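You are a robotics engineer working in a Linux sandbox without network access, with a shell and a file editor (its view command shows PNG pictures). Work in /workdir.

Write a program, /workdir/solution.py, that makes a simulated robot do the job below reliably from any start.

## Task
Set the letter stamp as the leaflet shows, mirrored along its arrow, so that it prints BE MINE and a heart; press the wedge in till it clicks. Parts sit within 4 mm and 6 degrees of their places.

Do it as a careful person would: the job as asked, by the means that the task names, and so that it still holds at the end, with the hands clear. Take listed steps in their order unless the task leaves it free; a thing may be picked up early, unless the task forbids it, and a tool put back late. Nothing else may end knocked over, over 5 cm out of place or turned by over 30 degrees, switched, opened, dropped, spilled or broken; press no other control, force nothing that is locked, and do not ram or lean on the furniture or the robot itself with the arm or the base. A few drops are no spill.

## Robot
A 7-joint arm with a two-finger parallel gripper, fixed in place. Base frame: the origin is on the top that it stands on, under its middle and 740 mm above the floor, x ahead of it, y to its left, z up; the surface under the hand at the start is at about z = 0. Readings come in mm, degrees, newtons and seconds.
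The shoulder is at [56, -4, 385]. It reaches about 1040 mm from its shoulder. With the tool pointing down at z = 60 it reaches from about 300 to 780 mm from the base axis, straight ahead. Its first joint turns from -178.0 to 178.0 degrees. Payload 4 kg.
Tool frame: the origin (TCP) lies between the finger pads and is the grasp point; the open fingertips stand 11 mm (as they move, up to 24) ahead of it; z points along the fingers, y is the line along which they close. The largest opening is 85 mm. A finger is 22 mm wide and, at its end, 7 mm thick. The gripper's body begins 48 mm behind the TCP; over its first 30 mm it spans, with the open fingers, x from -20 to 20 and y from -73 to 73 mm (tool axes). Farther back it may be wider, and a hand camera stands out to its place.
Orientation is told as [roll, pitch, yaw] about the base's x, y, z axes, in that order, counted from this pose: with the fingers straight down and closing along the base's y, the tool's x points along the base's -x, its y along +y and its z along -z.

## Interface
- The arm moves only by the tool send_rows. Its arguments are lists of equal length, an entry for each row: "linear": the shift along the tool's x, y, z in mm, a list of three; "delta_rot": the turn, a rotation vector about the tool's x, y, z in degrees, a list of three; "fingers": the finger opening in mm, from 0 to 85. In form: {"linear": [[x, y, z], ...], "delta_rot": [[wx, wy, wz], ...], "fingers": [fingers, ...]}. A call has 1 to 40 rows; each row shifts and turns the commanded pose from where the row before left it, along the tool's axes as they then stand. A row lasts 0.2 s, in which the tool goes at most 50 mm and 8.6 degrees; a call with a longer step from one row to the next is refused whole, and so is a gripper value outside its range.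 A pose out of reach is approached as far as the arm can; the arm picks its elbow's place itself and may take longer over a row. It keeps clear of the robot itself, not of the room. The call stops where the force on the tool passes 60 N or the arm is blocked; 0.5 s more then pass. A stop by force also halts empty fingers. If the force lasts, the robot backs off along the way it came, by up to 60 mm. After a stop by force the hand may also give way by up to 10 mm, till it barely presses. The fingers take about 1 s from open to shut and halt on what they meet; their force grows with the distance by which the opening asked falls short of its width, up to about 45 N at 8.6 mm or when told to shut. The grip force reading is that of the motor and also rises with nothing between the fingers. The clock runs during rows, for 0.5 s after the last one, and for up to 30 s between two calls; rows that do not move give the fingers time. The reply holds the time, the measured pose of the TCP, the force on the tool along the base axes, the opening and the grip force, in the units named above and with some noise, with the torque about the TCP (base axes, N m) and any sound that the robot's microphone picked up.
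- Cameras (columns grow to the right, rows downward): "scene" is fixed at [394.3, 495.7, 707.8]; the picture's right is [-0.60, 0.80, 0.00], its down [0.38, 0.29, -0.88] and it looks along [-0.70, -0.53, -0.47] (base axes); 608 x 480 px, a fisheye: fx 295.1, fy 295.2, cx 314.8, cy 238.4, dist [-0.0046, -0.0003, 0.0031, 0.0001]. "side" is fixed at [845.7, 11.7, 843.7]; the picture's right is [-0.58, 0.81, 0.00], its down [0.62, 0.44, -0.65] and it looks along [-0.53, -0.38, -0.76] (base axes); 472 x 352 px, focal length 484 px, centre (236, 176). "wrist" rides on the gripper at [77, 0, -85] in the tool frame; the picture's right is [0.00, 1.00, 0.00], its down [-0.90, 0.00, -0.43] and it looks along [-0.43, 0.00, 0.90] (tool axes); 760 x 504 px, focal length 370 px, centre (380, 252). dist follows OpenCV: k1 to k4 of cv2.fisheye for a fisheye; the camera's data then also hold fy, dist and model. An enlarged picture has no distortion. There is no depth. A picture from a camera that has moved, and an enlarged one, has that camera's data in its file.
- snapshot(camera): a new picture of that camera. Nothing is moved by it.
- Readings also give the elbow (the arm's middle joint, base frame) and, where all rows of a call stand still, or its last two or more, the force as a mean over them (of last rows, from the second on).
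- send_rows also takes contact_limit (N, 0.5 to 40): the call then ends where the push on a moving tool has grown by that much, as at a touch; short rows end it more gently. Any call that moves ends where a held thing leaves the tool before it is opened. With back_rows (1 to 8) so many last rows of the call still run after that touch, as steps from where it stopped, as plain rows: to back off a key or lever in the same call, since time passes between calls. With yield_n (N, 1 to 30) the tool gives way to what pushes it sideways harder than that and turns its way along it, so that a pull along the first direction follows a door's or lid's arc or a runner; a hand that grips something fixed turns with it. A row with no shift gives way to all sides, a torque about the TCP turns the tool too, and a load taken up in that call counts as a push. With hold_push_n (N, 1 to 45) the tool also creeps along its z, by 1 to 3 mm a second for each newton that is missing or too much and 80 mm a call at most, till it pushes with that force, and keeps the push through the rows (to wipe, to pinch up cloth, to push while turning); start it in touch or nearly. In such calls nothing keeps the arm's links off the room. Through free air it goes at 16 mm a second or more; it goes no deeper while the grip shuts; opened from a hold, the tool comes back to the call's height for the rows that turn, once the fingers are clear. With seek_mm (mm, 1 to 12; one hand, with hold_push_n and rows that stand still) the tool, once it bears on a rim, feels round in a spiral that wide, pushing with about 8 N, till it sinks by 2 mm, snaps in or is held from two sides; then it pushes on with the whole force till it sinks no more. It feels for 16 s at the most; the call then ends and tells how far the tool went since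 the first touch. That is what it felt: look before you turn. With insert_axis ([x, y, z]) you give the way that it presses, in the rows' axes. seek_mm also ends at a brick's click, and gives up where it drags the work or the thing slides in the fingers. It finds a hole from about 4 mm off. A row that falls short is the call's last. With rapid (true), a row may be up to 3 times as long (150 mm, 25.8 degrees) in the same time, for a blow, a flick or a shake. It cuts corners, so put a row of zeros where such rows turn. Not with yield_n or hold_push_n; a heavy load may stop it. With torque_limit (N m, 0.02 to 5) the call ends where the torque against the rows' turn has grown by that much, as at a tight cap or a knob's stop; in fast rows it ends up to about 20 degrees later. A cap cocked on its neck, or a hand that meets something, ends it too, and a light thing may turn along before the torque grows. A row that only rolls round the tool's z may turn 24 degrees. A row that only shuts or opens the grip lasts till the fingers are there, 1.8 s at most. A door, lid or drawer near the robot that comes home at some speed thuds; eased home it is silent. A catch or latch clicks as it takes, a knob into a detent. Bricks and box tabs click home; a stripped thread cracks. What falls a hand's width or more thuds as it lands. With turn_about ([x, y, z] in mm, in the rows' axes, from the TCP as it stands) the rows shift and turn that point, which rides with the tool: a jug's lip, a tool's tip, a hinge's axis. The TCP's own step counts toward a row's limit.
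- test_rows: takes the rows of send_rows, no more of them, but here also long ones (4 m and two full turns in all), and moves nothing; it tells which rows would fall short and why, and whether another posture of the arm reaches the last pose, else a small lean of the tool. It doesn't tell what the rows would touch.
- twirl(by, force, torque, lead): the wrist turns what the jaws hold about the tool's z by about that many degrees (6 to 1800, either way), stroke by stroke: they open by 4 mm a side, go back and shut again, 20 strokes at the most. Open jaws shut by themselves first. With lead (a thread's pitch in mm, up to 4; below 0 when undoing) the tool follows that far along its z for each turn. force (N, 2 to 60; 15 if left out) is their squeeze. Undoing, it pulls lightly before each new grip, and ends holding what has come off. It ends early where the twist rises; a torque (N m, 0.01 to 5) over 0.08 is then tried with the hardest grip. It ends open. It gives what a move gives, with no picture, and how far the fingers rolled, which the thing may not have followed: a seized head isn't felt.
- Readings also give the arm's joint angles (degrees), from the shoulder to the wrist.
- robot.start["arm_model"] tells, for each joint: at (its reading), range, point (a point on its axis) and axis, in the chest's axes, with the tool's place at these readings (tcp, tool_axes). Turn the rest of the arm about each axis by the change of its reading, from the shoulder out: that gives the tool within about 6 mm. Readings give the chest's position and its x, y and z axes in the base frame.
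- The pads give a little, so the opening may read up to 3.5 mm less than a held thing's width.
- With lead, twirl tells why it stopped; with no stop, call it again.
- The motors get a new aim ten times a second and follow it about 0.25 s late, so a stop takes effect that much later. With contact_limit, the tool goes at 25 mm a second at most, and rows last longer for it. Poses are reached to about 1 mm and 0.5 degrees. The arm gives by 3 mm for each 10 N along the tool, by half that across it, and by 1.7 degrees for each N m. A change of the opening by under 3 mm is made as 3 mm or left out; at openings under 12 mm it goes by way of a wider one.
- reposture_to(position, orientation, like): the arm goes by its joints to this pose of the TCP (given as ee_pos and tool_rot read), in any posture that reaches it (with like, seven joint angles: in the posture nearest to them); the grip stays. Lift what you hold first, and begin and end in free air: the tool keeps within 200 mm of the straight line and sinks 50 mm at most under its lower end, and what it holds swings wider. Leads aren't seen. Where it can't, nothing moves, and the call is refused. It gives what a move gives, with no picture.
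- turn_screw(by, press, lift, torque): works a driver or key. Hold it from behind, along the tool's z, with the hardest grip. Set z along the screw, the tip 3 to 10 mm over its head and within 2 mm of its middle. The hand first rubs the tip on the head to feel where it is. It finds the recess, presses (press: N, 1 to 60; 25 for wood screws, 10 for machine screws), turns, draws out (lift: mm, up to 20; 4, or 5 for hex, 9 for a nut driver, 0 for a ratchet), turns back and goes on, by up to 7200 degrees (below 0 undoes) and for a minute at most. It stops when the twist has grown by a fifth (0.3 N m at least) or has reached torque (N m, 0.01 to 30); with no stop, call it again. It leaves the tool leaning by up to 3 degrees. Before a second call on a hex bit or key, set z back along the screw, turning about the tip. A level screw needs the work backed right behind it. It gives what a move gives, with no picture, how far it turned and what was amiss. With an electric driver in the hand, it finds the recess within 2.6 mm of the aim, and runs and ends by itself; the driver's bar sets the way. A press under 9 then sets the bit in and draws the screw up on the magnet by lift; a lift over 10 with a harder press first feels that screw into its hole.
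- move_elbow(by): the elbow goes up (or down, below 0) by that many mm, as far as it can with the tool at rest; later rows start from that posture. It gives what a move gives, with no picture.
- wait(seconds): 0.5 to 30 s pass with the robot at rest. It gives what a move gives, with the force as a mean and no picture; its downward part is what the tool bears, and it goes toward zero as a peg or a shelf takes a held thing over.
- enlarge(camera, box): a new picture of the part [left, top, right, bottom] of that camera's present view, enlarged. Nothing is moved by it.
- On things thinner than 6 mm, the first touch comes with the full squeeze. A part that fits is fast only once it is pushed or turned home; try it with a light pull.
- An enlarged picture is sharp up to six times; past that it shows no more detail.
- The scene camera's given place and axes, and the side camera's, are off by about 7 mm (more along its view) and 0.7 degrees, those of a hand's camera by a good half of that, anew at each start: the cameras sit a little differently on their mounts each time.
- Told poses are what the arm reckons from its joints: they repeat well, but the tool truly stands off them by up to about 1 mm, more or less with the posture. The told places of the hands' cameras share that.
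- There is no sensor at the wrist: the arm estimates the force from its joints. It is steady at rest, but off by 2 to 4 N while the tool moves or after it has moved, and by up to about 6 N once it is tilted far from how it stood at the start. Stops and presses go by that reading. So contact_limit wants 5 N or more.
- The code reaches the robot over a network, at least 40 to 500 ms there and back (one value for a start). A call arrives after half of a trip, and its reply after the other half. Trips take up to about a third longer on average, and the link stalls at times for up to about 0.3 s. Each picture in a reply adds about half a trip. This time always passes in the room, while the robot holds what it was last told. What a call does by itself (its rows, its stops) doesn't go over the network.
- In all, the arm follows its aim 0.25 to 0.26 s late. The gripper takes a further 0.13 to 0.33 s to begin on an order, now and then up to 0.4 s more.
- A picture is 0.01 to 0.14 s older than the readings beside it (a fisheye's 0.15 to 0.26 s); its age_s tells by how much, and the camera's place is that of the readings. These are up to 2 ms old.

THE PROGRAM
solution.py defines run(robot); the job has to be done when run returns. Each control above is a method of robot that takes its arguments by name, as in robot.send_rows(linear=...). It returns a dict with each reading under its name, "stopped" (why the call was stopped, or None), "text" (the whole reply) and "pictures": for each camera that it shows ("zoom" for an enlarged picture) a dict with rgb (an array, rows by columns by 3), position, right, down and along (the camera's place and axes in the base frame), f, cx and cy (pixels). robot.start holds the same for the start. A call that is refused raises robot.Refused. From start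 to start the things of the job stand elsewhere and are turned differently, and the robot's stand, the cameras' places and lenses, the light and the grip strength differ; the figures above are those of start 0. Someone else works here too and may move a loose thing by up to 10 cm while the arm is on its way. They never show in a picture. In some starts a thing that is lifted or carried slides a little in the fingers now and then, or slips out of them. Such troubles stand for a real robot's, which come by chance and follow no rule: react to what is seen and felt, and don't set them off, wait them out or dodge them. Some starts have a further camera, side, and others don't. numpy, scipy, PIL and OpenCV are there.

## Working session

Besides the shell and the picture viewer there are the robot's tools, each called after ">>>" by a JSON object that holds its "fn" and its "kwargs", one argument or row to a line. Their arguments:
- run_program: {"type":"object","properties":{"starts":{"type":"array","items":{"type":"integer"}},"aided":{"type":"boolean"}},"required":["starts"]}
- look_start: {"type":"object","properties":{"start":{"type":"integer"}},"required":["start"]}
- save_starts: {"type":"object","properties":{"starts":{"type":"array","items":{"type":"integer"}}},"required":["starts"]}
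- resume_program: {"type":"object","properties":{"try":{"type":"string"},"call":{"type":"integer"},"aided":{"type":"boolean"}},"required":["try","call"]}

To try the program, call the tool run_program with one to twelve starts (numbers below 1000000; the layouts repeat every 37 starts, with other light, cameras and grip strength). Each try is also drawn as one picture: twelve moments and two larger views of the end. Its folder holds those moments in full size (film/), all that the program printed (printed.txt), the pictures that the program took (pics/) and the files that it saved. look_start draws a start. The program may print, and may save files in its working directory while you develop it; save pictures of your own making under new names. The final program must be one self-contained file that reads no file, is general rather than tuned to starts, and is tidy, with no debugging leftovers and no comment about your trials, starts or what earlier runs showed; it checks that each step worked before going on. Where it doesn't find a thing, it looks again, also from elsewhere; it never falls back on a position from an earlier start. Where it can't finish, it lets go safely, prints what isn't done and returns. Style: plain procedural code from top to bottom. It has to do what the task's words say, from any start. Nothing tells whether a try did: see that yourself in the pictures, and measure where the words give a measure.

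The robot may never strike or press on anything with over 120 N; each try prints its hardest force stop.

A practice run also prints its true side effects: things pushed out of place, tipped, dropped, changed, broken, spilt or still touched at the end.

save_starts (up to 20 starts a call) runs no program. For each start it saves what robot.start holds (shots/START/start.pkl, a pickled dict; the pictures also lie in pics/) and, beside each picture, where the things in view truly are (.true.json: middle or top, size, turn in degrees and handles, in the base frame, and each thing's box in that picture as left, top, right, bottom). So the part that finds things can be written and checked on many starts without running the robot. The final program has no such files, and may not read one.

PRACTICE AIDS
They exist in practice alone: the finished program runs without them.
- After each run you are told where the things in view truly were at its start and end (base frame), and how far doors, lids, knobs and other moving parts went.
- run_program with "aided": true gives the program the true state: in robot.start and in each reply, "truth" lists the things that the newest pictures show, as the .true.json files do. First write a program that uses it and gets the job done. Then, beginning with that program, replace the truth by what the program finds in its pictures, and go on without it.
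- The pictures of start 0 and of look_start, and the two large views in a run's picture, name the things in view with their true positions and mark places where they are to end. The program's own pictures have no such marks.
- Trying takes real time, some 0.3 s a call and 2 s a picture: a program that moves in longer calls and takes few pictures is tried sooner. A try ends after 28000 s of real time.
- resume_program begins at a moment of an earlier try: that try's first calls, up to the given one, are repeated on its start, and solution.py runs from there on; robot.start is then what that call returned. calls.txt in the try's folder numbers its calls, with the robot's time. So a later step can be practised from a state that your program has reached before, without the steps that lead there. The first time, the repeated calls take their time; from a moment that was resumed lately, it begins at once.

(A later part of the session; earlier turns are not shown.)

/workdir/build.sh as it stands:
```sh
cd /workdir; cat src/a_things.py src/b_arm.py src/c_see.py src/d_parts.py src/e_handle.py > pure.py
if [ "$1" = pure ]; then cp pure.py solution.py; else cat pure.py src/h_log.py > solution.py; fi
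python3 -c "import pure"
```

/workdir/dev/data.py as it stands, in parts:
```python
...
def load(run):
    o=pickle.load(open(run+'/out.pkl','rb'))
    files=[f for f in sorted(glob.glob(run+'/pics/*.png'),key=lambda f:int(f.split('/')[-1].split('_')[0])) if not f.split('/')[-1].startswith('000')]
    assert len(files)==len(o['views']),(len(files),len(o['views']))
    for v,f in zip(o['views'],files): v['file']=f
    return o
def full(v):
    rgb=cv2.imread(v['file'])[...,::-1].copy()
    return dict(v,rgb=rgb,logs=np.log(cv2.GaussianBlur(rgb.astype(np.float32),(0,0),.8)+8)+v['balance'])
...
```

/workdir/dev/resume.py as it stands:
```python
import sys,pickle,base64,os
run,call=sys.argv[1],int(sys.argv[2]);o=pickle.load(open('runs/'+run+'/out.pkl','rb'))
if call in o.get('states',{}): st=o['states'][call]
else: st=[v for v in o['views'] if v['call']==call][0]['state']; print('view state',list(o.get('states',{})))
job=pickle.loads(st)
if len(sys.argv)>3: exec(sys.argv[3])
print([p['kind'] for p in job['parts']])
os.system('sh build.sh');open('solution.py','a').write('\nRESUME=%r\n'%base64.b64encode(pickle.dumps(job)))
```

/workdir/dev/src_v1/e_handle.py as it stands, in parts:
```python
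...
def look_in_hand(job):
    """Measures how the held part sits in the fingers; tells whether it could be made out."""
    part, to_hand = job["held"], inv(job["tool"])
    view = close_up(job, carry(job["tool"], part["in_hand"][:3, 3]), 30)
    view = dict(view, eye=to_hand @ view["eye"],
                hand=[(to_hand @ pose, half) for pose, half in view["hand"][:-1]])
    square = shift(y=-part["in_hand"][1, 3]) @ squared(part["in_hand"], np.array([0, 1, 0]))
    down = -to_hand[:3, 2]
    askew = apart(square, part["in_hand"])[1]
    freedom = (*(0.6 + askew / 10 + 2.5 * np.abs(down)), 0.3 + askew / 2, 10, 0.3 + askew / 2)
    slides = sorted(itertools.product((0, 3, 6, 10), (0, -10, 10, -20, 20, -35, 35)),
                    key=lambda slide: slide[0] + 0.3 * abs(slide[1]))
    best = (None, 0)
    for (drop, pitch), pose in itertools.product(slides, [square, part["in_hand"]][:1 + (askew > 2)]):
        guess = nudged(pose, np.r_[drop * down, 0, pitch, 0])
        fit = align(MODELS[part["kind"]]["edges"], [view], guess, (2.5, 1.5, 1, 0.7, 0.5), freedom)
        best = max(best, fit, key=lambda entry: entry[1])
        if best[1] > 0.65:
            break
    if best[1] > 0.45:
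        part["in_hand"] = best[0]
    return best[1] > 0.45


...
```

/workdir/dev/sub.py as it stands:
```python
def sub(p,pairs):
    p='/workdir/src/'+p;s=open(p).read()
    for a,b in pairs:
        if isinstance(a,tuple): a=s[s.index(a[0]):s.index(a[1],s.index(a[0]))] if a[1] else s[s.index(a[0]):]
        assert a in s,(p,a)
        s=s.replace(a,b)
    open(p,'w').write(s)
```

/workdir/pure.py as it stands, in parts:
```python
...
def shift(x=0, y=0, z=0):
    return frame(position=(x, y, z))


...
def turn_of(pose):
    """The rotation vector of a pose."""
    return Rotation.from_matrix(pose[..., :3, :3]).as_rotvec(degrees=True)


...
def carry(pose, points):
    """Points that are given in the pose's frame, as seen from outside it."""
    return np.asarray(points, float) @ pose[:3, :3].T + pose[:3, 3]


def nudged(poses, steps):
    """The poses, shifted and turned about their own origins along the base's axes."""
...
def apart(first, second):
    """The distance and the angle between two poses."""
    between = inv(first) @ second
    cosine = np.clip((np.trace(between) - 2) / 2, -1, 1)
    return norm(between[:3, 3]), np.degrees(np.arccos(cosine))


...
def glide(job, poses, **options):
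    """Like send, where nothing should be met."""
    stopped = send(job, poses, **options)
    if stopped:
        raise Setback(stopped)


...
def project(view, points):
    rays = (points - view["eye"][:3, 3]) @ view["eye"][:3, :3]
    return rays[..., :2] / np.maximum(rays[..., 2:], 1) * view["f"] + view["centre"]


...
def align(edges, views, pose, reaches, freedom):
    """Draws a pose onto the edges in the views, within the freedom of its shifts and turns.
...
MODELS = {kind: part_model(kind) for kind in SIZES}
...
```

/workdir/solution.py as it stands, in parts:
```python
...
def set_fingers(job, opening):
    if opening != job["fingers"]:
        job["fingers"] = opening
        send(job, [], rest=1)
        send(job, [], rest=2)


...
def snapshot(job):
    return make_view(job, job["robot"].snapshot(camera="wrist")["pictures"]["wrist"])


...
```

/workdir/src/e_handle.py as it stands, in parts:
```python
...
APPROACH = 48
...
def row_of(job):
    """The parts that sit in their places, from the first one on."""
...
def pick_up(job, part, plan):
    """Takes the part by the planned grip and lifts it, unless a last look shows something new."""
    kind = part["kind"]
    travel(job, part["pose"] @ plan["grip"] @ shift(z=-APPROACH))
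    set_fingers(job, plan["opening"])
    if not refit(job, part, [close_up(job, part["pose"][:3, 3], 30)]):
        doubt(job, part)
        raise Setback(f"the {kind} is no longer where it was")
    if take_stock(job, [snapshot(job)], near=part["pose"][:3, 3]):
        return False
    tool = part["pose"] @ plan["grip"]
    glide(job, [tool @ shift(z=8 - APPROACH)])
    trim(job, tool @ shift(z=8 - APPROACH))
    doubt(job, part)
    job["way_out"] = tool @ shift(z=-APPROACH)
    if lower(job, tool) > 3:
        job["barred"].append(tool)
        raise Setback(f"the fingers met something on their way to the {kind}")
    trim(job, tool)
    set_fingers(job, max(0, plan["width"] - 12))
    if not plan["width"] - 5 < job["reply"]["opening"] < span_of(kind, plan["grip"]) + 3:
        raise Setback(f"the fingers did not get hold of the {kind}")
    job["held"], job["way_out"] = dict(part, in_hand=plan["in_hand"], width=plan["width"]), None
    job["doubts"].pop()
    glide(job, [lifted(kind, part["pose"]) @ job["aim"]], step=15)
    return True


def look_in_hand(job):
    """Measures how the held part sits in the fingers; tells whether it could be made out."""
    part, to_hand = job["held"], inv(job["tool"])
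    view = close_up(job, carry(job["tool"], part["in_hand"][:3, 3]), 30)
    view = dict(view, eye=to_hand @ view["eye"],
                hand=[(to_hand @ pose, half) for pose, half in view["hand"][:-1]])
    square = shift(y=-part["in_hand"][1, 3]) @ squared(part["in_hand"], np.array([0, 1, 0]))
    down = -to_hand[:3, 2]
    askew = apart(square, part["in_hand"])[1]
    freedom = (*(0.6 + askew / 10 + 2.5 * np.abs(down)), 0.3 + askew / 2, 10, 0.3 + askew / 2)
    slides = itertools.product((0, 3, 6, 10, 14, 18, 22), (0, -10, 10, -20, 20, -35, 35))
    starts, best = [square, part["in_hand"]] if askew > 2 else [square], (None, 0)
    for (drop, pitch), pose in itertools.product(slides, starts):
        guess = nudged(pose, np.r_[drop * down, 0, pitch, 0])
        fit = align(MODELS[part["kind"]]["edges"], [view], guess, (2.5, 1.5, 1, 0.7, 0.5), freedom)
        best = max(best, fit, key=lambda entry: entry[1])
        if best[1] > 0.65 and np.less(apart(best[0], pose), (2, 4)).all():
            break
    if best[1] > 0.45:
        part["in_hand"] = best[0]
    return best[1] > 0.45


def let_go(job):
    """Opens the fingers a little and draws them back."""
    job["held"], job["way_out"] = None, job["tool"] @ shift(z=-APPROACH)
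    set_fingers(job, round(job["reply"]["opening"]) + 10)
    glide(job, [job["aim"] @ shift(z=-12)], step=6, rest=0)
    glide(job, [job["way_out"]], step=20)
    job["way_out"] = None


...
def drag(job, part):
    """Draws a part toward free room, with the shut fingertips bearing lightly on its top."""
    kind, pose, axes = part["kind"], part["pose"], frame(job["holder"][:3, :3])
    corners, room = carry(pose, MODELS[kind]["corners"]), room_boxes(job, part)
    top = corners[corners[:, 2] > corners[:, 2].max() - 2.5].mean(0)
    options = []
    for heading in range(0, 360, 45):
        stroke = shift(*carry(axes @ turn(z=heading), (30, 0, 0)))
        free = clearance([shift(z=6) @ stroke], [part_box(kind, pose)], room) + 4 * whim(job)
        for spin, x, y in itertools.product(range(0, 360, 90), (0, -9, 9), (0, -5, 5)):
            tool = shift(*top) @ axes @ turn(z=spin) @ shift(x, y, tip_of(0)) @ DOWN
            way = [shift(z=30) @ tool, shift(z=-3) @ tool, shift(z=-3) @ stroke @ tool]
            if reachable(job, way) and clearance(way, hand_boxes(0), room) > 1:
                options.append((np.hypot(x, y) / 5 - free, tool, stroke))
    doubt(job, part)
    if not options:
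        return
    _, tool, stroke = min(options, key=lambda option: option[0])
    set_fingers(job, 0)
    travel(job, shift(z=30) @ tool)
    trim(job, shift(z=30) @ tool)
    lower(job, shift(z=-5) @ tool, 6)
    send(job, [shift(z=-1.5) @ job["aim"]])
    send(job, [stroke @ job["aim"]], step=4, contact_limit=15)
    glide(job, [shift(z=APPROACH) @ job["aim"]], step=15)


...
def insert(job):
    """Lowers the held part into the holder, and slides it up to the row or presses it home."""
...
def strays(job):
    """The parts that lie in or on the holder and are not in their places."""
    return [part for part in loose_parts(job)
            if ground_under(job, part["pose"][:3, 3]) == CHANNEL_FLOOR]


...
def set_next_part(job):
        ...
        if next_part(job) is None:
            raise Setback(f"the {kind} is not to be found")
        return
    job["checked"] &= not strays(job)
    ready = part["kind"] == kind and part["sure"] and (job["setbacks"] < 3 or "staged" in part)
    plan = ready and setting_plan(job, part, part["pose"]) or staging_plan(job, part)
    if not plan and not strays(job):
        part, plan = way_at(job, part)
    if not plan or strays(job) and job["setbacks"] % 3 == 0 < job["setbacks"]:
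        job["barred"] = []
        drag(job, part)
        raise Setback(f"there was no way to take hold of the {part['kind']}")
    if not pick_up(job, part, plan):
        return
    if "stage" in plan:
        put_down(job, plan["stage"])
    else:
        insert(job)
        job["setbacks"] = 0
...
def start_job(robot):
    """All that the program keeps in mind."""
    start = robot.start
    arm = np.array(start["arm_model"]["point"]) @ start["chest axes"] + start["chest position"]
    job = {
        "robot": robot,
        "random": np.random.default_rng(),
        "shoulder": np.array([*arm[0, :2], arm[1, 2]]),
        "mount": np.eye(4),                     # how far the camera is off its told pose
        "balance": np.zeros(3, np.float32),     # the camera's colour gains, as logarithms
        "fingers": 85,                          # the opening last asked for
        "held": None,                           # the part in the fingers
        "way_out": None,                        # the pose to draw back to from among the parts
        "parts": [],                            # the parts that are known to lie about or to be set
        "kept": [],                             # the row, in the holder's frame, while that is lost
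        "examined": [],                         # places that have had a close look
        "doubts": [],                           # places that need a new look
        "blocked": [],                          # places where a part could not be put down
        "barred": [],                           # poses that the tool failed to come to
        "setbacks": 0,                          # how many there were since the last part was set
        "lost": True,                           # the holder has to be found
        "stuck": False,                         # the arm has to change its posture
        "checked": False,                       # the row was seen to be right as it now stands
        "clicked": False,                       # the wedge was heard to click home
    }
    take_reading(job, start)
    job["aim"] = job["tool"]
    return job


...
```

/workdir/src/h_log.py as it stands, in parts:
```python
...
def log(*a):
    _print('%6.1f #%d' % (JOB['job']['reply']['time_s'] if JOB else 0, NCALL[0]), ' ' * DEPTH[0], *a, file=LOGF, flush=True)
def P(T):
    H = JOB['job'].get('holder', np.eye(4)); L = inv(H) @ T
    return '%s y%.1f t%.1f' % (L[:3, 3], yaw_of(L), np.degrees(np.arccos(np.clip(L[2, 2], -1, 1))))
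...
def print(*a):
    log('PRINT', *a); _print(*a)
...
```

```bash
cd /workdir; python3 - <<'E'
import sys; sys.path.insert(0,'dev')
from sub import sub
sub('e_handle.py',[
('''    if not plan or strays(job) and job["setbacks"] % 3 == 0 < job["setbacks"]:
        job["barred"] = []
''','''    if not plan or job["misses"] >= 2:
        job["barred"], job["misses"] = [], 0
'''),
('''    job["way_out"] = tool @ shift(z=-APPROACH)
    if lower''','''    job["way_out"] = tool @ shift(z=-APPROACH)
    job["misses"] += 1
    if lower'''),
('''    job["doubts"].pop()
    glide(job, [lifted''','''    job["doubts"].pop()
    job["misses"] = 0
    glide(job, [lifted'''),
('''        "lost": True, ''','''        "misses": 0,                            # how many grips in a row have failed
        "lost": True, '''),
])
E
sh build.sh; cat dev/data.py; cat > dev/inhand.py <<'E'
import sys;sys.path.insert(0,'dev');sys.path.insert(0,'.')
from data import *
import pure as P, time
np.set_printoptions(precision=1,suppress=True)
for run in sys.argv[1:]:
    o=load('runs/'+run)
    L=[l for l in open('runs/'+run+'/log.txt') if 'in hand' in l]
    for l in L:
        c=int(l.split()[1][1:]); v=[v for v in o['views'] if v['call']==c][0]; job=pickle.loads(v['state'])
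        P.close_up=lambda *a: full(v); F=[]; al=P.align
        def a2(*a): r=al(*a);F.append(r[1]);return r
        P.align=a2; b=job['held']['in_hand']; t=time.time(); ok=P.look_in_hand(job); a=job['held']['in_hand']; P.align=al
        if len(F)>1: print(run,job['held']['kind'],l.strip()[7:],'=>',ok,a[:3,3]-b[:3,3],P.turn_of(a@np.linalg.inv(b)),'%.2f'%max(F),len(F),'%.1fs'%(time.time()-t))
E
python3 dev/inhand.py 031_start35 $(cd runs; ls -d 02[56]_* 031_start2[89] 031_start34)
```

```text
import pickle,glob,cv2,numpy as np
def load(run):
    o=pickle.load(open(run+'/out.pkl','rb'))
    files=[f for f in sorted(glob.glob(run+'/pics/*.png'),key=lambda f:int(f.split('/')[-1].split('_')[0])) if not f.split('/')[-1].startswith('000')]
    assert len(files)==len(o['views']),(len(files),len(o['views']))
    for v,f in zip(o['views'],files): v['file']=f
    return o
def full(v):
    rgb=cv2.imread(v['file'])[...,::-1].copy()
    return dict(v,rgb=rgb,logs=np.log(cv2.GaussianBlur(rgb.astype(np.float32),(0,0),.8)+8)+v['balance'])
KIND={'letter b block':'B','letter e block':'E','letter m block':'M','letter i block':'I','letter n block':'N','letter l block':'L','letter o block':'O','heart block':'heart','dark spacer block':'spacer','yellow wedge':'wedge'}
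031_start35 B 223    in hand True [ 0.5  0.  -3.2] [ -0.  -34.7   0.1] 0.72 30.1 => True [ 0.4  0.  -3.8] [ -0.  -37.5   0.1] 0.74 49 0.3s
031_start35 B 232    in hand True [ 0.2 -0.1 -3. ] [-0.  -4.2  0.1] 0.78 30.1 => True [ 0.2 -0.1 -3. ] [-0.  -4.2  0.1] 0.78 49 0.3s
025_start12 wedge 593   in hand True [-0.   0.4 -0.4] [-0.1 -1.6  0.1] 0.74 20.0 => True [-0.   0.4 -0.4] [-0.1 -1.6  0.1] 0.74 2 0.0s
025_start14 E 378   in hand True [-0.1  0.  -2.1] [-0.1 -2.4  0.1] 0.74 30.0 => True [-0.1  0.  -2.1] [-0.1 -2.4  0.1] 0.74 49 0.4s
025_start19 spacer 238   in hand True [-0.3  0.  -3.1] [ 0.1 -2.  -0.1] 0.70 30.0 => True [-0.3  0.  -3.1] [ 0.1 -2.  -0.1] 0.70 49 0.3s
025_start24 spacer 443   in hand True [-1.1 -0.4  1.9] [-0.   1.   0.1] 0.87 29.9 => True [-1.1 -0.4  1.8] [-0.1  1.1  0.1] 0.88 49 0.3s
025_start24 wedge #730   in hand True [ 2.2 -0.   0.8] [ 0.  4. -0.] 0.74 20.1 => True [ 2.2 -0.   0.8] [ 0.  4. -0.] 0.74 49 0.3s
025_start25 E 241   in hand True [ 0.1  0.1 -0.1] [ 0.2 -2.  -0.2] 0.69 30.1 => True [ 0.1  0.1 -0.1] [ 0.2 -2.  -0.2] 0.69 2 0.0s
026_start15 B 207   in hand True [0.4 2.8 0.2] [ 2.8 -0.2  0.5] 0.75 24.8 => True [-0.1  2.8  0.9] [ 2.8 -0.2  0.5] 0.75 98 0.6s
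026_start15 E 548   in hand True [-0.2  0.2 -1.2] [ 0.1 -1.3 -0.1] 0.19 30.0 => True [-0.2  0.2 -1.2] [ 0.1 -1.3 -0.1] 0.60 49 0.4s
026_start15 heart 632   in hand True [-0.5  2.4 -0. ] [-0.3 -1.6  1.1] 0.94 31.2 => True [-0.5  2.4 -0. ] [-0.3 -1.6  1.2] 0.95 98 0.6s
026_start15 heart #1041   in hand True [-0.1 -0.1 -0.8] [-0.  -2.2  0. ] 0.70 30.0 => True [-0.1 -0.1 -0.8] [-0.  -2.2  0. ] 0.70 2 0.0s
026_start17 heart 709   in hand True [0.1 0.2 3. ] [ 0.1 -2.1 -0.1] 0.77 29.9 => True [0.1 0.2 3. ] [ 0.1 -2.1 -0.1] 0.77 49 0.4s
026_start33 spacer 422   in hand True [-0.2  0.   0. ] [ 0.1 -0.8 -0.1] 0.65 29.9 => True [-0.2  0.   0. ] [ 0.1 -0.8 -0.1] 0.65 2 0.0s
026_start33 heart #763   in hand True [-0.1  0.5  3.7] [0. 9. 0.] 0.88 28.1 => True [-0.1  0.5  3.7] [0. 9. 0.] 0.88 49 0.3s
026_start33 wedge #901   in hand True [ 0.1  0.  -0.3] [ 0.1 -0.3 -0.1] 0.67 20.2 => True [ 0.1  0.  -0.3] [ 0.1 -0.3 -0.1] 0.67 2 0.0s
031_start28 B 183   in hand True [0.  0.1 2.3] [-0.  -1.4  0. ] 0.81 30.0 => True [-0.2  0.1  2.8] [-0.  -1.3  0. ] 0.81 49 0.4s
031_start28 spacer 290   in hand True [ 0.5 -0.   3.3] [ 0.   6.9 -0. ] 0.80 30.0 => True [ 0.5 -0.   3.6] [ 0.   4.6 -0. ] 0.81 49 0.3s
031_start28 I 438   in hand True [ 0.4  0.3 -0.8] [ 0.1 -6.5 -0.1] 0.73 30.0 => True [ 1.  -0.  -1.1] [ 0.1 21.4 -0.1] 0.83 49 0.3s
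031_start28 N #773   in hand True [ 0.3 -1.4  0.7] [ -5.3  11.3 -17.3] 0.74 24.9 => True [ 1.1 -1.   1.8] [ -8.   18.2 -17.5] 0.89 98 0.8s
031_start28 wedge #935   in hand True [-0.2  0.1 -1. ] [-0.1  0.3  0.1] 0.19 21.6 => True [-0.2  0.1 -1. ] [-0.1  0.3  0.1] 0.53 49 0.3s
031_start29 B 213   in hand True [ 0.1 -0.   2.7] [-0.1 -1.4  0. ] 0.79 29.9 => True [-0.1 -0.   3. ] [-0.  -1.4  0. ] 0.79 49 0.4s
031_start29 spacer 318   in hand True [-0.  -0.1  0. ] [ 0. -4. -0.] 0.99 14.1 => True [-0.  -0.1  0. ] [ 0. -4. -0.] 0.99 49 0.2s
031_start29 M 490   in hand True [-0.  -0.   3.6] [ 0.  -0.7 -0. ] 0.72 29.9 => True [-0.  -0.   3.6] [ 0.  -0.9 -0. ] 0.73 49 0.5s
031_start34 I 477   in hand True [-0.1 -0.  -2.3] [ 0.  -2.4 -0. ] 0.81 29.9 => True [-0.1 -0.  -2.3] [ 0.  -2.4 -0. ] 0.81 49 0.3s
031_start34 O 563   in hand True [-1.8  0.   2.2] [ 0.1 -1.3 -0.2] 0.75 29.9 => True [-1.8  0.   2.2] [ 0.1 -1.3 -0.2] 0.75 49 0.3s
```

```bash
cd /workdir; cat > /tmp/t.py <<'E'
import sys;sys.path.insert(0,'dev');sys.path.insert(0,'.')
from data import *
from pure import *
np.set_printoptions(precision=1,suppress=True)
o=load('runs/031_start35'); v=full([v for v in o['views'] if v['call']==223][0]); job=pickle.loads(v['state'])
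part=job['held'];to_hand=inv(job['tool'])
view=dict(v,eye=to_hand@v['eye'],hand=[(to_hand@p,h) for p,h in v['hand'][:-1]])
R=[]
for drop,x,pitch in itertools.product(range(0,31,3),range(-12,13,3),range(-60,61,12)):
    g=nudged(part['in_hand'],np.r_[x,0,drop,0,pitch,0])
    p,f=align(MODELS['B']['edges'],[view],g,(2.5,1.5,1,.7,.5),(2,.6,3,.3,10,.3)); R.append((f,p))
R.sort(key=lambda r:-r[0]); im=v['rgb'][...,::-1].copy()
for f,p in R[:12]: print('%.2f'%f,p[:3,3]-part['in_hand'][:3,3],turn_of(p@inv(part['in_hand'])))
for (f,p),c in zip((R[0],),((0,255,0),)):
    for q in project(view,carry(p,MODELS['B']['edges']['points'])): cv2.circle(im,tuple(int(x) for x in q),1,c,-1)
cv2.imwrite('pics/m.png',im)
E
python3 /tmp/t.py; grep -v fit_level runs/031_start34/log.txt | grep -B8 -A12 "pick_up  O" | cut -c1-220
```

```text
0.88 [-12.9   0.2  14.3] [-0.2  2.2  0.2]
0.87 [-12.3   0.1  13.5] [-0.2  2.2  0.2]
0.86 [-13.8  -0.2  15.6] [-0.1  2.2  0.2]
0.86 [-14.4  -0.2  16.5] [-0.2  2.2  0.2]
0.84 [-13.2  -0.   14.8] [-0.1  2.2  0.2]
0.82 [-11.6  -0.1  12.6] [-0.1  2.1  0.1]
0.82 [-12.6   0.   14. ] [-0.1  2.1  0.1]
0.80 [-13.9   0.1  15.6] [-0.2  7.4  0.2]
0.79 [-1.4 -0.1 -3.4] [ -0.  -44.6   0.1]
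0.79 [-0.8 -0.1 -1.4] [ -0.  -34.1   0.1]
0.76 [ 0.2 -0.1 -5.6] [ -0.  -45.4   0.1]
0.76 [-12.6   0.   14. ] [-0.1  7.3  0.1]
 749.1 #517   > examine  [-60.2  -4.4  15. ]
 769.0 #528    recognise [N@[-58.9  -1.   29.2] y80.2 t127.0 f0.83 c844 m2.26 | N@[-58.9  -1.   29.2] y-99.8 t127.0 f0.83 c844 m2.26 | O@[-59.   -1.7  29.4] y-99.5 t130.2 f0.86 c812 m2.23]
 774.9 #532    recognise [O@[-59.1  -1.4  29.2] y79.5 t129.9 f0.75 c810 m2.29 | O@[-59.1  -1.4  29.3] y-100.6 t129.8 f0.75 c809 m2.29 | N@[-58.8  -1.   30. ] y80.4 t130.6 f0.77 c797 m2.29]
 781.8 #535    recognise [O@[-58.9  -1.5  29.6] y-100.0 t130.3 f0.71 c841 m2.22 | N@[-58.8  -1.1  29.6] y80.5 t127.1 f0.73 c829 m2.22 | O@[-58.9  -1.4  29.5] y80.6 t129.9 f0.70 c848 m2.22]
 781.8 #535   > examine  [-190.2  149.6   15. ]
 787.1 #538  LOOP
 790.4 #541  track_holder 0.93
 790.4 #541  staging_plan plan w30 o40 stage [-20.4  94.8  21. ] y171.8 t90.0
 790.4 #541  > pick_up  O@[-59.2  -1.2  29.6] y-100.0 t130.3 plan w30 o40 stage [-20.4  94.8  21. ] y171.8 t90.0
 798.6 #548   strange_spots []
 806.4 #552   lower 0.3 [-1.7, -1.3, -1.4] None
 813.4 #557  > put_down  [-20.4  94.8  21. ] y171.8 t90.0
 821.8 #563   in hand True [-1.8  0.   2.2] [ 0.1 -1.3 -0.2] 0.75 29.9
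 829.4 #567   lower 0.4 [-1.5, -1.1, 0.6] None
 837.4 #573   > examine  [-20.4  94.8  18. ]
 850.8 #583    recognise [N@[-22.2  94.4  20.2] y-95.4 t90.1 f0.73 c942 m2.18 | N@[-22.2  94.4  20.2] y53.7 t90.2 f0.68 c934 m2.12 | B@[-21.8  94.4  21.7] y-24.6 t88.6 f0.57 c932 m2.01]
 857.9 #587    recognise [N@[-22.2  94.4  19.9] y-25.4 t89.9 f0.68 c1055 m2.09 | N@[-22.2  94.4  20.2] y75.3 t90.0 f0.63 c1065 m2.05 | heart@[-22.9  94.8  18.3] y164.9 t92.4 f0.57 c956 m1.84]
 857.9 #587  LOOP
 868.0 #597  LOOP
 873.4 #600  track_holder 0.94
 873.4 #600  staging_plan plan w30 o46 stage [-56.1  94.7  20. ] y61.2 t0.0
```

View /workdir/pics/m.png

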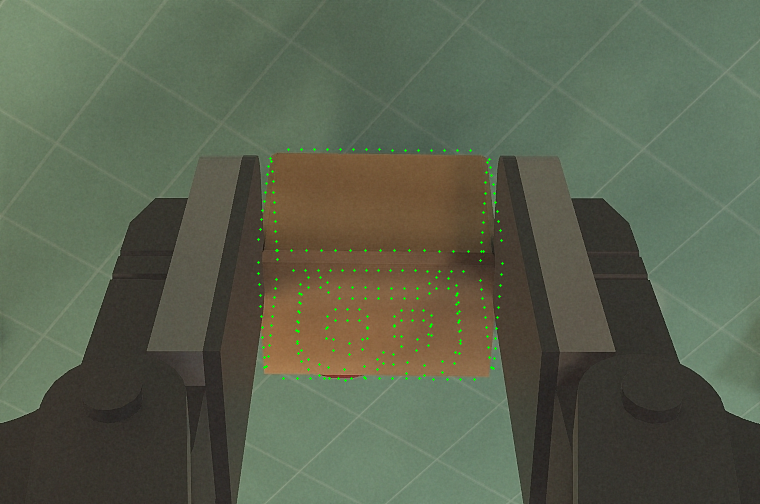

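```bash
cd /workdir; python3 - <<'E'
import sys; sys.path.insert(0,'dev')
from sub import sub
sub('e_handle.py',[
(('    slides = itertools.product(','def let_go'),'''    slides = sorted(itertools.product(range(-16, 17, 4), range(-4, 21, 4), (0, -4, 4, -9, 9)), key=norm)
    starts, best = [square, part["in_hand"]] if askew > 2 else [square], (None, 0)
    for (x, z, pitch), start in itertools.product(slides, starts):
        guess = nudged(start, np.array([x, 0, z, 0, 4 * pitch, 0]))
        pose, found = align(edges, [view], guess, (2.5, 1.5, 1, 0.7, 0.5), freedom)
        distance, angle = apart(pose, start)
        best = max(best, (pose, found - 0.005 * distance - 0.0015 * angle), key=lambda fit: fit[1])
        if (x, z, pitch) == (0, 0, 0) and found > 0.65 and distance < 2.5 and angle < 5:
            break
    if best[1] > 0.45:
        part["in_hand"] = best[0]
    return best[1] > 0.45


'''),
('''    part, to_hand = job["held"], inv(job["tool"])
''','''    part, to_hand = job["held"], inv(job["tool"])
    edges = MODELS[part["kind"]]["edges"]
'''),
])
E
sh build.sh; python3 dev/inhand.py 031_start35 $(cd runs; ls -d 02[3456]_* 031_start2[89] 031_start34) | cut -c1-170
```

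```text
031_start35 B 223    in hand True [ 0.5  0.  -3.2] [ -0.  -34.7   0.1] 0.72 30.1 => True [-16.1  -0.   -4.8] [-0.1  0.3  0.1] 0.91 315 1.5s
031_start35 B 232    in hand True [ 0.2 -0.1 -3. ] [-0.  -4.2  0.1] 0.78 30.1 => True [ 0.2 -0.1 -3. ] [-0.  -4.2  0.1] 0.81 315 1.8s
023_start3 B 191   in hand True [ 5.4  2.2 -2.3] [ 9.3 15.8 -1.8] 0.87 30.4 => True [0.  1.2 3.2] [9.3 0.3 0.2] 0.99 630 3.6s
023_start3 B 285   in hand True [ 0.1 -0.   3. ] [-0.   0.1  0.1] 0.76 30.0 => True [ 0.1 -0.   3. ] [-0.   0.1  0.1] 0.76 315 2.6s
023_start3 wedge 685   in hand True [-0.1  0.2 -0.6] [0.  0.1 0. ] 0.18 21.6 => True [-0.2  0.2 -0.5] [0.  0.1 0. ] 0.64 315 1.7s
023_start32 I 335   in hand True [0.  0.1 2.1] [ 0.  -1.7  0. ] 0.79 29.9 => True [-3.5 -0.   2.2] [ 0.  42.6 -0. ] 0.91 315 2.3s
023_start32 heart 480   in hand True [-0.4  0.   0.9] [-0.1  1.6 -0. ] 0.71 29.9 => True [-12.1  -0.    2.2] [-0.  41.8  0. ] 0.99 315 2.4s
023_start36 E 483   in hand True [ 0.1  0.2 -0.1] [-0.2 -2.1  0.2] 0.73 30.0 => True [-0.1  0.2  0.3] [-0.2 -2.   0.2] 0.73 315 2.8s
024_start1 spacer 362   in hand True [0.2 0.1 2.8] [ 0.  -0.5  0. ] 0.75 14.0 => True [-0.   0.1  1.6] [-0.  13.3 -0. ] 0.78 315 1.4s
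024_start1 N 506   in hand True [0.3 0.2 2.2] [-0.1 -2.7  0. ] 0.78 30.0 => True [0.3 0.2 2.2] [-0.1 -2.8  0.1] 0.78 315 2.9s
024_start11 heart 454   in hand True [-0.  -0.1 -0.3] [-0.  -1.5  0. ] 0.70 30.0 => True [-8.1 -0.  -4.9] [-0.  39.7  0. ] 0.98 315 2.4s
024_start5 B 299   in hand True [ 1.  -0.4 -2.1] [-0.   5.2  0. ] 0.83 30.0 => True [-1.3  0.   3.5] [ 0.   1.2 -0. ] 0.95 315 2.1s
024_start9 spacer 227   in hand True [-0.3  0.  -0.8] [-0.1 -1.7  0.1] 0.74 30.0 => True [-3.9 -0.   3.8] [-0.1 -1.6  0.1] 0.74 315 1.9s
025_start12 wedge 593   in hand True [-0.   0.4 -0.4] [-0.1 -1.6  0.1] 0.74 20.0 => True [-0.1 -0.   8.5] [ -0. -30.   0.] 0.92 315 1.7s
025_start19 spacer 238   in hand True [-0.3  0.  -3.1] [ 0.1 -2.  -0.1] 0.70 30.0 => True [-4.1  0.   2.1] [ 0.1 -0.9 -0.2] 0.82 315 1.8s
025_start25 E 241   in hand True [ 0.1  0.1 -0.1] [ 0.2 -2.  -0.2] 0.69 30.1 => True [-0.1  0.1  0.3] [ 0.2 -2.  -0.2] 0.70 315 3.1s
026_start15 B 207   in hand True [0.4 2.8 0.2] [ 2.8 -0.2  0.5] 0.75 24.8 => True [0.4 2.8 0.2] [ 2.8 -0.2  0.5] 0.75 630 4.9s
026_start15 E 548   in hand True [-0.2  0.2 -1.2] [ 0.1 -1.3 -0.1] 0.19 30.0 => True [ 0.1  0.2 -1.9] [ 0.2 -2.7 -0.2] 0.68 315 2.9s
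026_start15 heart 632   in hand True [-0.5  2.4 -0. ] [-0.3 -1.6  1.1] 0.94 31.2 => True [-0.5  2.4 -0. ] [-0.3 -1.6  1.1] 0.94 2 0.0s
026_start15 heart #1041   in hand True [-0.1 -0.1 -0.8] [-0.  -2.2  0. ] 0.70 30.0 => True [-11.8   0.    1.8] [-0.  44.6  0. ] 0.97 315 3.1s
026_start17 heart 709   in hand True [0.1 0.2 3. ] [ 0.1 -2.1 -0.1] 0.77 29.9 => True [0.1 0.2 3. ] [ 0.1 -2.1 -0.1] 0.77 315 2.6s
026_start33 spacer 422   in hand True [-0.2  0.   0. ] [ 0.1 -0.8 -0.1] 0.65 29.9 => True [ 4.6 -0.  -3.9] [ 0.1  9.8 -0.1] 0.83 315 1.8s
026_start33 heart #763   in hand True [-0.1  0.5  3.7] [0. 9. 0.] 0.88 28.1 => True [-1.8  0.4  3.3] [-0.  2.  0.] 0.90 315 2.3s
026_start33 wedge #901   in hand True [ 0.1  0.  -0.3] [ 0.1 -0.3 -0.1] 0.67 20.2 => True [-8.1  0.  19.3] [  0.  -31.4  -0.1] 0.88 315 1.7s
031_start28 spacer 290   in hand True [ 0.5 -0.   3.3] [ 0.   6.9 -0. ] 0.80 30.0 => True [ 4.1 -0.  -1.5] [ 0.   4.6 -0. ] 0.82 315 1.7s
031_start28 I 438   in hand True [ 0.4  0.3 -0.8] [ 0.1 -6.5 -0.1] 0.73 30.0 => True [ 3.2  0.  -4.6] [ 0.1 15.6 -0.1] 0.83 315 2.1s
031_start28 N #773   in hand True [ 0.3 -1.4  0.7] [ -5.3  11.3 -17.3] 0.74 24.9 => True [ 1.2 -1.1  1.1] [ -7.4  17.  -17.5] 0.90 630 5.5s
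031_start28 wedge #935   in hand True [-0.2  0.1 -1. ] [-0.1  0.3  0.1] 0.19 21.6 => True [-0.3  0.1 -1.1] [-0.1  0.3  0.1] 0.53 315 1.8s
031_start29 B 213   in hand True [ 0.1 -0.   2.7] [-0.1 -1.4  0. ] 0.79 29.9 => True [ 0.1 -0.   2.7] [-0.  -1.5  0.1] 0.79 315 2.9s
031_start29 M 490   in hand True [-0.  -0.   3.6] [ 0.  -0.7 -0. ] 0.72 29.9 => True [ 3.4 -0.  -1. ] [ 0.  -0.1  0. ] 0.73 315 3.5s
031_start34 O 563   in hand True [-1.8  0.   2.2] [ 0.1 -1.3 -0.2] 0.75 29.9 => True [-1.8  0.   2.2] [ 0.1 -1.3 -0.2] 0.76 315 1.9s
```

```bash
cd /workdir; python3 - <<'E'
import sys; sys.path.insert(0,'dev')
from sub import sub
sub('e_handle.py',[
(('    slides = sorted(','    if best[1] > 0.45:'),'''    slides = sorted(itertools.product((0, 3, 6, 10), (0, -10, 10, -20, 20, -35, 35)),
                    key=lambda slide: slide[0] + 0.3 * abs(slide[1]))
    starts, best = [square, part["in_hand"]] if askew > 2 else [square], (None, 0)
    for (drop, pitch), pose in itertools.product(slides, starts):
        guess = nudged(pose, np.r_[drop * down, 0, pitch, 0])
        fit = align(edges, [view], guess, (2.5, 1.5, 1, 0.7, 0.5), freedom)
        best = max(best, fit, key=lambda entry: entry[1])
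        if best[1] > 0.65:
            break
'''),
])
E
python3 dev/resume.py 031_start5 489; cat >> solution.py <<'E'
_ts = take_step
def take_step(job):
    return _ts(job) or len(row_of(job)) > 2
E
```

```text
['I', 'wedge', 'O', 'N', 'E', 'heart', 'L', 'M', 'B', 'E', 'spacer']
```

>>> {"fn": "resume_program", "kwargs": {
  "try": "031_start5",
  "call": 489,
  "aided": true
}}

```text
start 5: the program ran to its end; ended at 1434 s after 340 calls; force stops 0; side effects: none; picture: runs/032_start5/film.png
truly, at the start (base frame, mm): letter b block middle [589.0, 443.0, 11.0], turned -48.0 degrees; letter e block middle [451.0, 253.0, 20.0], turned -44.0 degrees; dark spacer block middle [322.0, -76.0, 18.0], turned 8.0 degrees; letter m block middle [404.0, -5.0, 20.0], turned -100.0 degrees; letter i block middle [519.0, 228.0, 20.0], turned 177.0 degrees; letter n block middle [547.0, 280.0, 20.0], turned -17.0 degrees; letter e block middle [633.0, 155.0, 20.0], turned 85.0 degrees; heart block middle [385.0, 217.0, 16.0], turned 146.0 degrees; yellow wedge middle [601.0, 313.0, 14.0], turned -105.0 degrees
truly, at the end (base frame, mm): letter b block middle [472.0, 83.0, 26.0], turned -135.0 degrees; letter e block middle [451.0, 253.0, 20.0], turned -44.0 degrees; dark spacer block middle [497.0, 108.0, 24.0], turned -136.0 degrees; letter m block middle [404.0, -5.0, 20.0], turned -99.0 degrees; letter i block middle [519.0, 228.0, 20.0], turned 177.0 degrees; letter n block middle [547.0, 280.0, 20.0], turned -17.0 degrees; letter e block middle [486.0, 97.0, 26.0], turned -135.0 degrees; heart block middle [385.0, 217.0, 16.0], turned 146.0 degrees; yellow wedge middle [601.0, 313.0, 14.0], turned -105.0 degrees; stamp holder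 middle [528.0, 139.0, 17.0], turned -135.0 degrees; green project board middle [529.0, 140.0, 4.0], turned -135.0 degrees; letter l block middle [289.0, 34.0, 20.0], turned -123.0 degrees; letter o block middle [716.0, 186.0, 20.0], turned -145.0 degrees; letter stamp leaflet middle [746.0, -19.0, 133.0], turned -134.0 degrees
Setback: there was no way to take hold of the spacer
Setback: there was no way to take hold of the spacer
Setback: there was no way to take hold of the spacer
Setback: there was no way to take hold of the spacer
Setback: there was no way to take hold of the spacer
Setback: there was no way to take hold of the spacer
Setback: there was no way to take hold of the spacer
The stamp is set, and its wedge has clicked home.
row 3 cpu 239
```

```bash
cd /workdir; grep -v fit_level runs/032_start5/log.txt | cut -c1-200 | head -60; python3 dev/resume.py 031_start29 916; cat >> solution.py <<'E'
_ts = take_step
def take_step(job):
    return _ts(job) or len(row_of(job)) > 4
E
```

```text
 712.0 #0  LOOP
 715.8 #4  track_holder 0.92
 715.8 #4  staging_plan None
 715.8 #4  > drag  spacer@[35.7  4.4 26.6] y-90.4 t87.6
 756.8 #12   STOP stopped in row 10: the force on the tool changed by  [0.6, -1.1, 2.8] 0.0
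 759.7 #13   STOP stopped in row 3: the force on the tool changed by a [0.2, 1.1, 3.2] 0.0
 761.0 #13   lower 5.1 [0.2, 1.1, 3.2] stopped in row 3: the force on the tool changed by as much as was asked; the commanded pose now lies on the row's line, as far along as the tool got
 766.7 #16  PRINT Setback: there was no way to take hold of the spacer
 766.7 #16  LOOP
 766.7 #16  > look_round  [35.7  4.4 26.6]
 778.9 #24   strange_spots [[28.2  4.3 15. ] | [-289.7  164.5   15. ] | [-261.7  158.5   15. ]]
 778.9 #24   > examine  [28.2  4.3 15. ]
 791.2 #32    recognise [spacer@[34.5  3.8 27.1] y85.6 t92.9 f0.84 c603 m2.30 | spacer@[34.5  3.8 27. ] y-94.4 t87.1 f0.84 c602 m2.30 | spacer@[34.5  3.6 27.3] y-95.2 t86.9 f0.80 c607 m2.27]
 791.2 #32   > examine  [-105.7  150.4   15. ]
 796.8 #36   > examine  [-141.7  154.4   15. ]
 799.6 #39   > examine  [-189.7  154.5   15. ]
 804.0 #42   > examine  [-229.7  154.5   15. ]
 807.6 #45   > examine  [-261.7  158.5   15. ]
 811.3 #48   > examine  [-289.7  164.5   15. ]
 814.6 #51   > examine  [-293.7  192.5   15. ]
 821.1 #55  LOOP
 826.2 #59  track_holder 0.95
 826.2 #59  staging_plan None
 826.2 #59  > drag  spacer@[34.1  3.7 27.1] y85.7 t92.9
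 867.1 #67   STOP stopped in row 10: the force on the tool changed by  [-0.3, 0.0, 3.4] 0.0
 869.7 #68   STOP stopped in row 3: the force on the tool changed by a [-1.5, 0.2, 4.1] 0.0
 871.0 #68   lower 4.7 [-1.5, 0.2, 4.1] stopped in row 3: the force on the tool changed by as much as was asked; the commanded pose now lies on the row's line, as far along as the tool got
 876.8 #71  PRINT Setback: there was no way to take hold of the spacer
 876.8 #71  LOOP
 876.8 #71  > look_round  [34.1  3.7 27.1]
 884.8 #77   strange_spots [[31.8  2.2 15. ] | [-194.3  147.9   15. ] | [-156.3  150.    15. ]]
 884.8 #77   > examine  [31.8  2.2 15. ]
 894.1 #85    recognise [spacer@[30.8  1.6 26.8] y78.0 t91.6 f0.73 c627 m2.18 | spacer@[30.8  1.6 26.7] y78.9 t91.9 f0.72 c628 m2.17 | spacer@[30.8  1.6 26.7] y80.0 t87.7 f0.71 c626 m2.16]
 894.1 #85   > examine  [-156.3  150.    15. ]
 897.2 #88  LOOP
 903.9 #92  track_holder 0.86
 903.9 #92  staging_plan None
 903.9 #92  > drag  spacer@[31.2  1.8 26.8] y78.0 t91.6
 947.1 #101   STOP stopped in row 10: the force on the tool changed by  [1.6, -0.1, 4.3] 0.0
 949.8 #102   STOP stopped in row 3: the force on the tool changed by a [0.4, -0.3, 3.0] 0.0
 951.1 #102   lower 5.3 [0.4, -0.3, 3.0] stopped in row 3: the force on the tool changed by as much as was asked; the commanded pose now lies on the row's line, as far along as the tool got
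 956.8 #105  PRINT Setback: there was no way to take hold of the spacer
 956.8 #105  LOOP
 956.8 #105  > look_round  [31.2  1.8 26.8]
 963.7 #110   strange_spots [[32.2  2.4 15. ]]
 963.7 #110   > examine  [32.2  2.4 15. ]
 978.4 #120    recognise [spacer@[28.3  2.7 26.3] y76.3 t88.3 f0.76 c733 m2.29 | spacer@[28.3  2.7 26.3] y-103.8 t88.3 f0.76 c732 m2.29 | spacer@[28.3  2.7 26.3] y76.1 t88.3 f0.76 c732 m2.29]
 978.4 #120  LOOP
 982.3 #123  track_holder 0.94
 982.3 #123  staging_plan None
 982.3 #123  > drag  spacer@[28.1  2.6 26.3] y76.2 t88.3
1023.3 #131   STOP stopped in row 10: the force on the tool changed by  [-0.5, 0.5, 2.7] 0.0
1025.8 #132   STOP stopped in row 3: the force on the tool changed by a [0.6, -0.2, 3.0] 0.0
1027.1 #132   lower 5.0 [0.6, -0.2, 3.0] stopped in row 3: the force on the tool changed by as much as was asked; the commanded pose now lies on the row's line, as far along as the tool got
1032.8 #135  PRINT Setback: there was no way to take hold of the spacer
1032.8 #135  LOOP
1032.8 #135  > look_round  [28.1  2.6 26.3]
1040.3 #141   strange_spots [[30.1  0.3 15. ]]
1040.3 #141   > examine  [30.1  0.3 15. ]
1059.3 #153    recognise [spacer@[27.3  2.2 26.5] y81.8 t89.2 f0.82 c642 m2.32 | spacer@[27.3  2.2 26.4] y-98.1 t89.3 f0.82 c641 m2.32 | spacer@[27.3  2.2 26.5] y-98.3 t90.8 f0.82 c642 m2.31]
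['B', 'E', 'spacer', 'M', 'E', 'wedge', 'N', 'O', 'heart', 'L', 'I']
```

>>> {"fn": "resume_program", "kwargs": {
  "try": "031_start29",
  "call": 916,
  "aided": true
}}

```text
start 29: the program ran to its end; ended at 1945 s after 251 calls; force stops 0; side effects: none; picture: runs/033_start29/film.png
truly, at the start (base frame, mm): letter b block middle [625.0, 369.0, 17.0], turned -84.0 degrees; letter e block middle [436.0, 146.0, 20.0], turned 177.0 degrees; dark spacer block middle [332.0, 118.0, 18.0], turned 162.0 degrees; letter m block middle [422.0, -108.0, 20.0], turned 130.0 degrees; letter i block middle [727.0, 218.0, 20.0], turned -129.0 degrees; letter n block middle [694.0, 279.0, 20.0], turned -168.0 degrees; letter e block middle [511.0, 18.0, 20.0], turned 174.0 degrees; heart block middle [373.0, -200.0, 20.0], turned -52.0 degrees; yellow wedge middle [446.0, 238.0, 14.0], turned -19.0 degrees
truly, at the end (base frame, mm): letter b block middle [401.0, 12.0, 26.0], turned -135.0 degrees; letter e block middle [436.0, 146.0, 20.0], turned 177.0 degrees; dark spacer block middle [426.0, 37.0, 24.0], turned 45.0 degrees; letter m block middle [442.0, 53.0, 26.0], turned -135.0 degrees; letter i block middle [457.0, 68.0, 26.0], turned -135.0 degrees; letter n block middle [694.0, 279.0, 20.0], turned -168.0 degrees; letter e block middle [415.0, 26.0, 26.0], turned -135.0 degrees; heart block middle [373.0, -200.0, 20.0], turned -52.0 degrees; yellow wedge middle [446.0, 238.0, 14.0], turned -19.0 degrees; stamp holder middle [457.0, 68.0, 17.0], turned -135.0 degrees; green project board middle [458.0, 69.0, 4.0], turned -135.0 degrees; letter o block middle [646.0, 115.0, 20.0], turned -145.0 degrees; letter stamp leaflet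 middle [616.0, -150.0, 133.0], turned -137.0 degrees; letter l block middle [218.0, -37.0, 20.0], turned -123.0 degrees
Setback: there was no way to take hold of the I
Setback: there was no way to take hold of the I
The stamp is set, and its wedge has clicked home.
row 5 cpu 76
```

```bash
cd /workdir; grep -v fit_level runs/033_start29/log.txt | cut -c1-200 | head -70
```

```text
1471.2 #0  LOOP
1487.6 #9  track_holder 0.89
1487.6 #9  staging_plan None
1487.6 #9  > drag  I@[-5.9  5.5 31.5] y30.9 t59.6
1527.8 #17   STOP stopped in row 10: the force on the tool changed by  [0.5, 0.0, -0.6] 0.0
1531.7 #18   lower 0.9 [-0.5, 0.1, -1.1] None
1537.7 #21  PRINT Setback: there was no way to take hold of the I
1537.7 #21  LOOP
1537.7 #21  > look_round  [-5.9  5.5 31.5]
1545.5 #26   POSTURE [ 42.  28.  48. 109. -26.  54. -86.]
1553.3 #31   strange_spots [[-18.5   2.5  15. ] | [-314.7  164.1   15. ]]
1553.3 #31   > examine  [-18.5   2.5  15. ]
1569.1 #42    recognise [I@[-12.8   3.5  25.7] y-97.8 t90.4 f0.93 c660 m2.29 | I@[-12.8   3.5  25.7] y-98.0 t90.5 f0.93 c660 m2.29 | I@[-10.8   3.3  25.7] y-97.9 t89.6 f0.93 c651 m2.27]
1575.9 #46    recognise [I@[-10.9   3.3  26. ] y-94.1 t91.3 f0.84 c475 m2.38 | I@[-10.9   3.3  26. ] y86.0 t91.3 f0.84 c475 m2.38 | I@[-10.9   3.3  26. ] y85.8 t91.2 f0.84 c475 m2.38]
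1575.9 #46   > examine  [-314.7  164.1   15. ]
1586.2 #51  LOOP
1602.8 #60  track_holder 0.93
1602.8 #60  staging_plan None
1602.8 #60  > drag  I@[-11.    3.5  26. ] y-94.1 t91.3
1644.7 #71   STOP stopped in row 11: the force on the tool changed by  [-1.2, -0.3, -1.0] 0.0
1647.6 #72   STOP stopped in row 3: the force on the tool changed by a [-0.1, -0.5, -1.9] 0.0
1648.8 #72   lower 3.9 [-0.1, -0.5, -1.9] stopped in row 3: the force on the tool changed by as much as was asked; the commanded pose now lies on the row's line, as far along as the tool got
1654.8 #75  PRINT Setback: there was no way to take hold of the I
1654.8 #75  LOOP
1654.8 #75  > look_round  [-11.    3.5  26. ]
1661.9 #80   strange_spots [[-40.7   2.7  15. ] | [-99.  148.6  15. ]]
1661.9 #80   > examine  [-40.7   2.7  15. ]
1674.1 #89    recognise [I@[-36.9   4.4  25.3] y-93.0 t89.0 f0.77 c734 m2.34 | I@[-36.9   4.5  25.3] y87.1 t89.0 f0.77 c729 m2.33 | I@[-36.1   4.4  26. ] y87.0 t88.9 f0.76 c703 m2.26]
1685.1 #95    recognise [I@[-36.9   4.4  25.3] y-92.8 t89.0 f0.73 c695 m2.19 | I@[-36.9   4.3  25.2] y-93.0 t89.0 f0.73 c695 m2.19 | I@[-36.9   4.4  25.3] y87.2 t89.0 f0.73 c687 m2.17]
1685.1 #95  LOOP
1704.5 #105  track_holder 0.89
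1704.5 #105  staging_plan plan w24 o40 stage [-182.5  -96.5   13.5] y61.6 t90.0
1704.5 #105  > pick_up  I@[-36.8   4.4  25.3] y-92.9 t89.0 plan w24 o40 stage [-182.5  -96.5   13.5] y61.6 t90.0
1718.6 #108   POSTURE [ 64.  55.  46. 121. -47.  15. -35.]
1730.4 #114   strange_spots []
1738.1 #118   lower 0.8 [1.8, 0.2, -3.0] None
1745.0 #123  > put_down  [-182.5  -96.5   13.5] y61.6 t90.0
1752.4 #128   in hand True [ 0.1 -0.1  1.9] [ 0.1 -9.  -0.1] 0.81 23.5
1760.3 #132   lower 2.4 [-1.3, 0.2, 0.9] None
1768.2 #138   > examine  [-182.5  -96.5   18. ]
1798.0 #155    recognise [I@[-182.7  -96.7   13.4] y-37.2 t89.9 f0.77 c702 m2.21 | I@[-182.7  -96.7   13.3] y-34.9 t90.0 f0.77 c701 m2.21 | I@[-182.7  -96.7   13.4] y146.0 t90.0 f0.76 c699 m2.21]
1802.5 #158    recognise [I@[-182.6  -96.9   13.7] y-55.9 t89.7 f0.76 c742 m2.19 | I@[-182.6  -96.9   13.7] y125.0 t89.7 f0.76 c737 m2.18 | L@[-182.   -96.3   12.7] y-118.4 t81.1 f0.48 c713 m1.85]
1802.5 #158  LOOP
1809.5 #165  LOOP
1816.7 #169  track_holder 0.93
1816.7 #169  staging_plan plan w30 o46 stage [-164.9  -77.5   20. ] y-120.7 t0.0
1816.7 #169  > pick_up  I@[-183.   -97.    13.5] y76.6 t90.0 plan w30 o46 stage [-164.9  -77.5   20. ] y-120.7 t0.0
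1822.2 #172   POSTURE [-43.  59. -68. 103.  41.  22.  28.]
1839.1 #181   strange_spots []
1845.8 #184   lower 0.3 [1.4, -1.7, 0.6] None
1850.2 #187  > put_down  [-164.9  -77.5   20. ] y-120.7 t0.0
1858.7 #193   in hand True [-0.5  0.   0.6] [ 0.1  0.3 -0.1] 0.73 29.9
1866.5 #197   lower 1.0 [-0.3, 0.3, -0.6] None
1874.4 #203   > examine  [-164.9  -77.5   18. ]
1888.3 #212    recognise [I@[-164.2  -77.7   20. ] y59.3 t0.9 f0.83 c821 m2.36 | I@[-164.2  -77.7   20. ] y-120.7 t0.9 f0.83 c820 m2.35]
1888.3 #212  LOOP
1897.0 #218  track_holder 0.90
1897.0 #218  > pick_up  I@[-163.9  -77.7   20. ] y59.3 t0.0 plan w30 o46 stage False
1911.4 #227   strange_spots [[-324.7  -13.7   15. ]]
1919.1 #231   lower 0.5 [-1.1, 0.3, -0.7] None
1926.1 #236  > insert 
1929.6 #239   track_holder 0.84
1929.6 #240   in hand True [ 0.1  0.  -0.4] [-0.1 -1.9  0.1] 0.83 29.9
1936.6 #244   lower 0.5 [0.2, 0.8, -1.2] None
1937.9 #245   lower 1.1 [2.4, 2.6, 1.0] None
1945.3 #251  PRINT The stamp is set, and its wedge has clicked home.
1945.3 #251  PRINT row 5 cpu 76
```

```bash
cd /workdir; python3 - <<'E'
import sys; sys.path.insert(0,'dev')
from sub import sub
sub('e_handle.py',[
('''    top = corners[corners[:, 2] > corners[:, 2].max() - 2.5].mean(0)
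''','''    top = corners[np.argsort(corners[:, 2])[-4:]].mean(0)
'''),
('''    send(job, [shift(z=-1.5) @ job["aim"]])
    send(job, [stroke @ job["aim"]], step=4, contact_limit=15)
''','''    send(job, [shift(z=-2.5) @ job["aim"]])
    send(job, [stroke @ job["aim"]], step=4, contact_limit=15)
'''),
])
E
cat > /tmp/x.txt <<'E'
_sd = send
def send(job, poses, *a, **k):
    r = _sd(job, poses, *a, **k); log(P(job['tool']), job['reply']['wrist_force'], r); return r
def take_step(job):
    part = strays(job)[0]; drag(job, part); set_fingers(job, 85)
    r = job['robot'].snapshot(camera='wrist')
    for t in r['truth']:
        if t['name'] in ('dark spacer block', 'letter i block'): print(t['name'], carry(inv(job['holder']), t['centre']))
    return True
E
python3 dev/resume.py 031_start5 489; cat /tmp/x.txt >> solution.py
```

```text
['I', 'wedge', 'O', 'N', 'E', 'heart', 'L', 'M', 'B', 'E', 'spacer']
```

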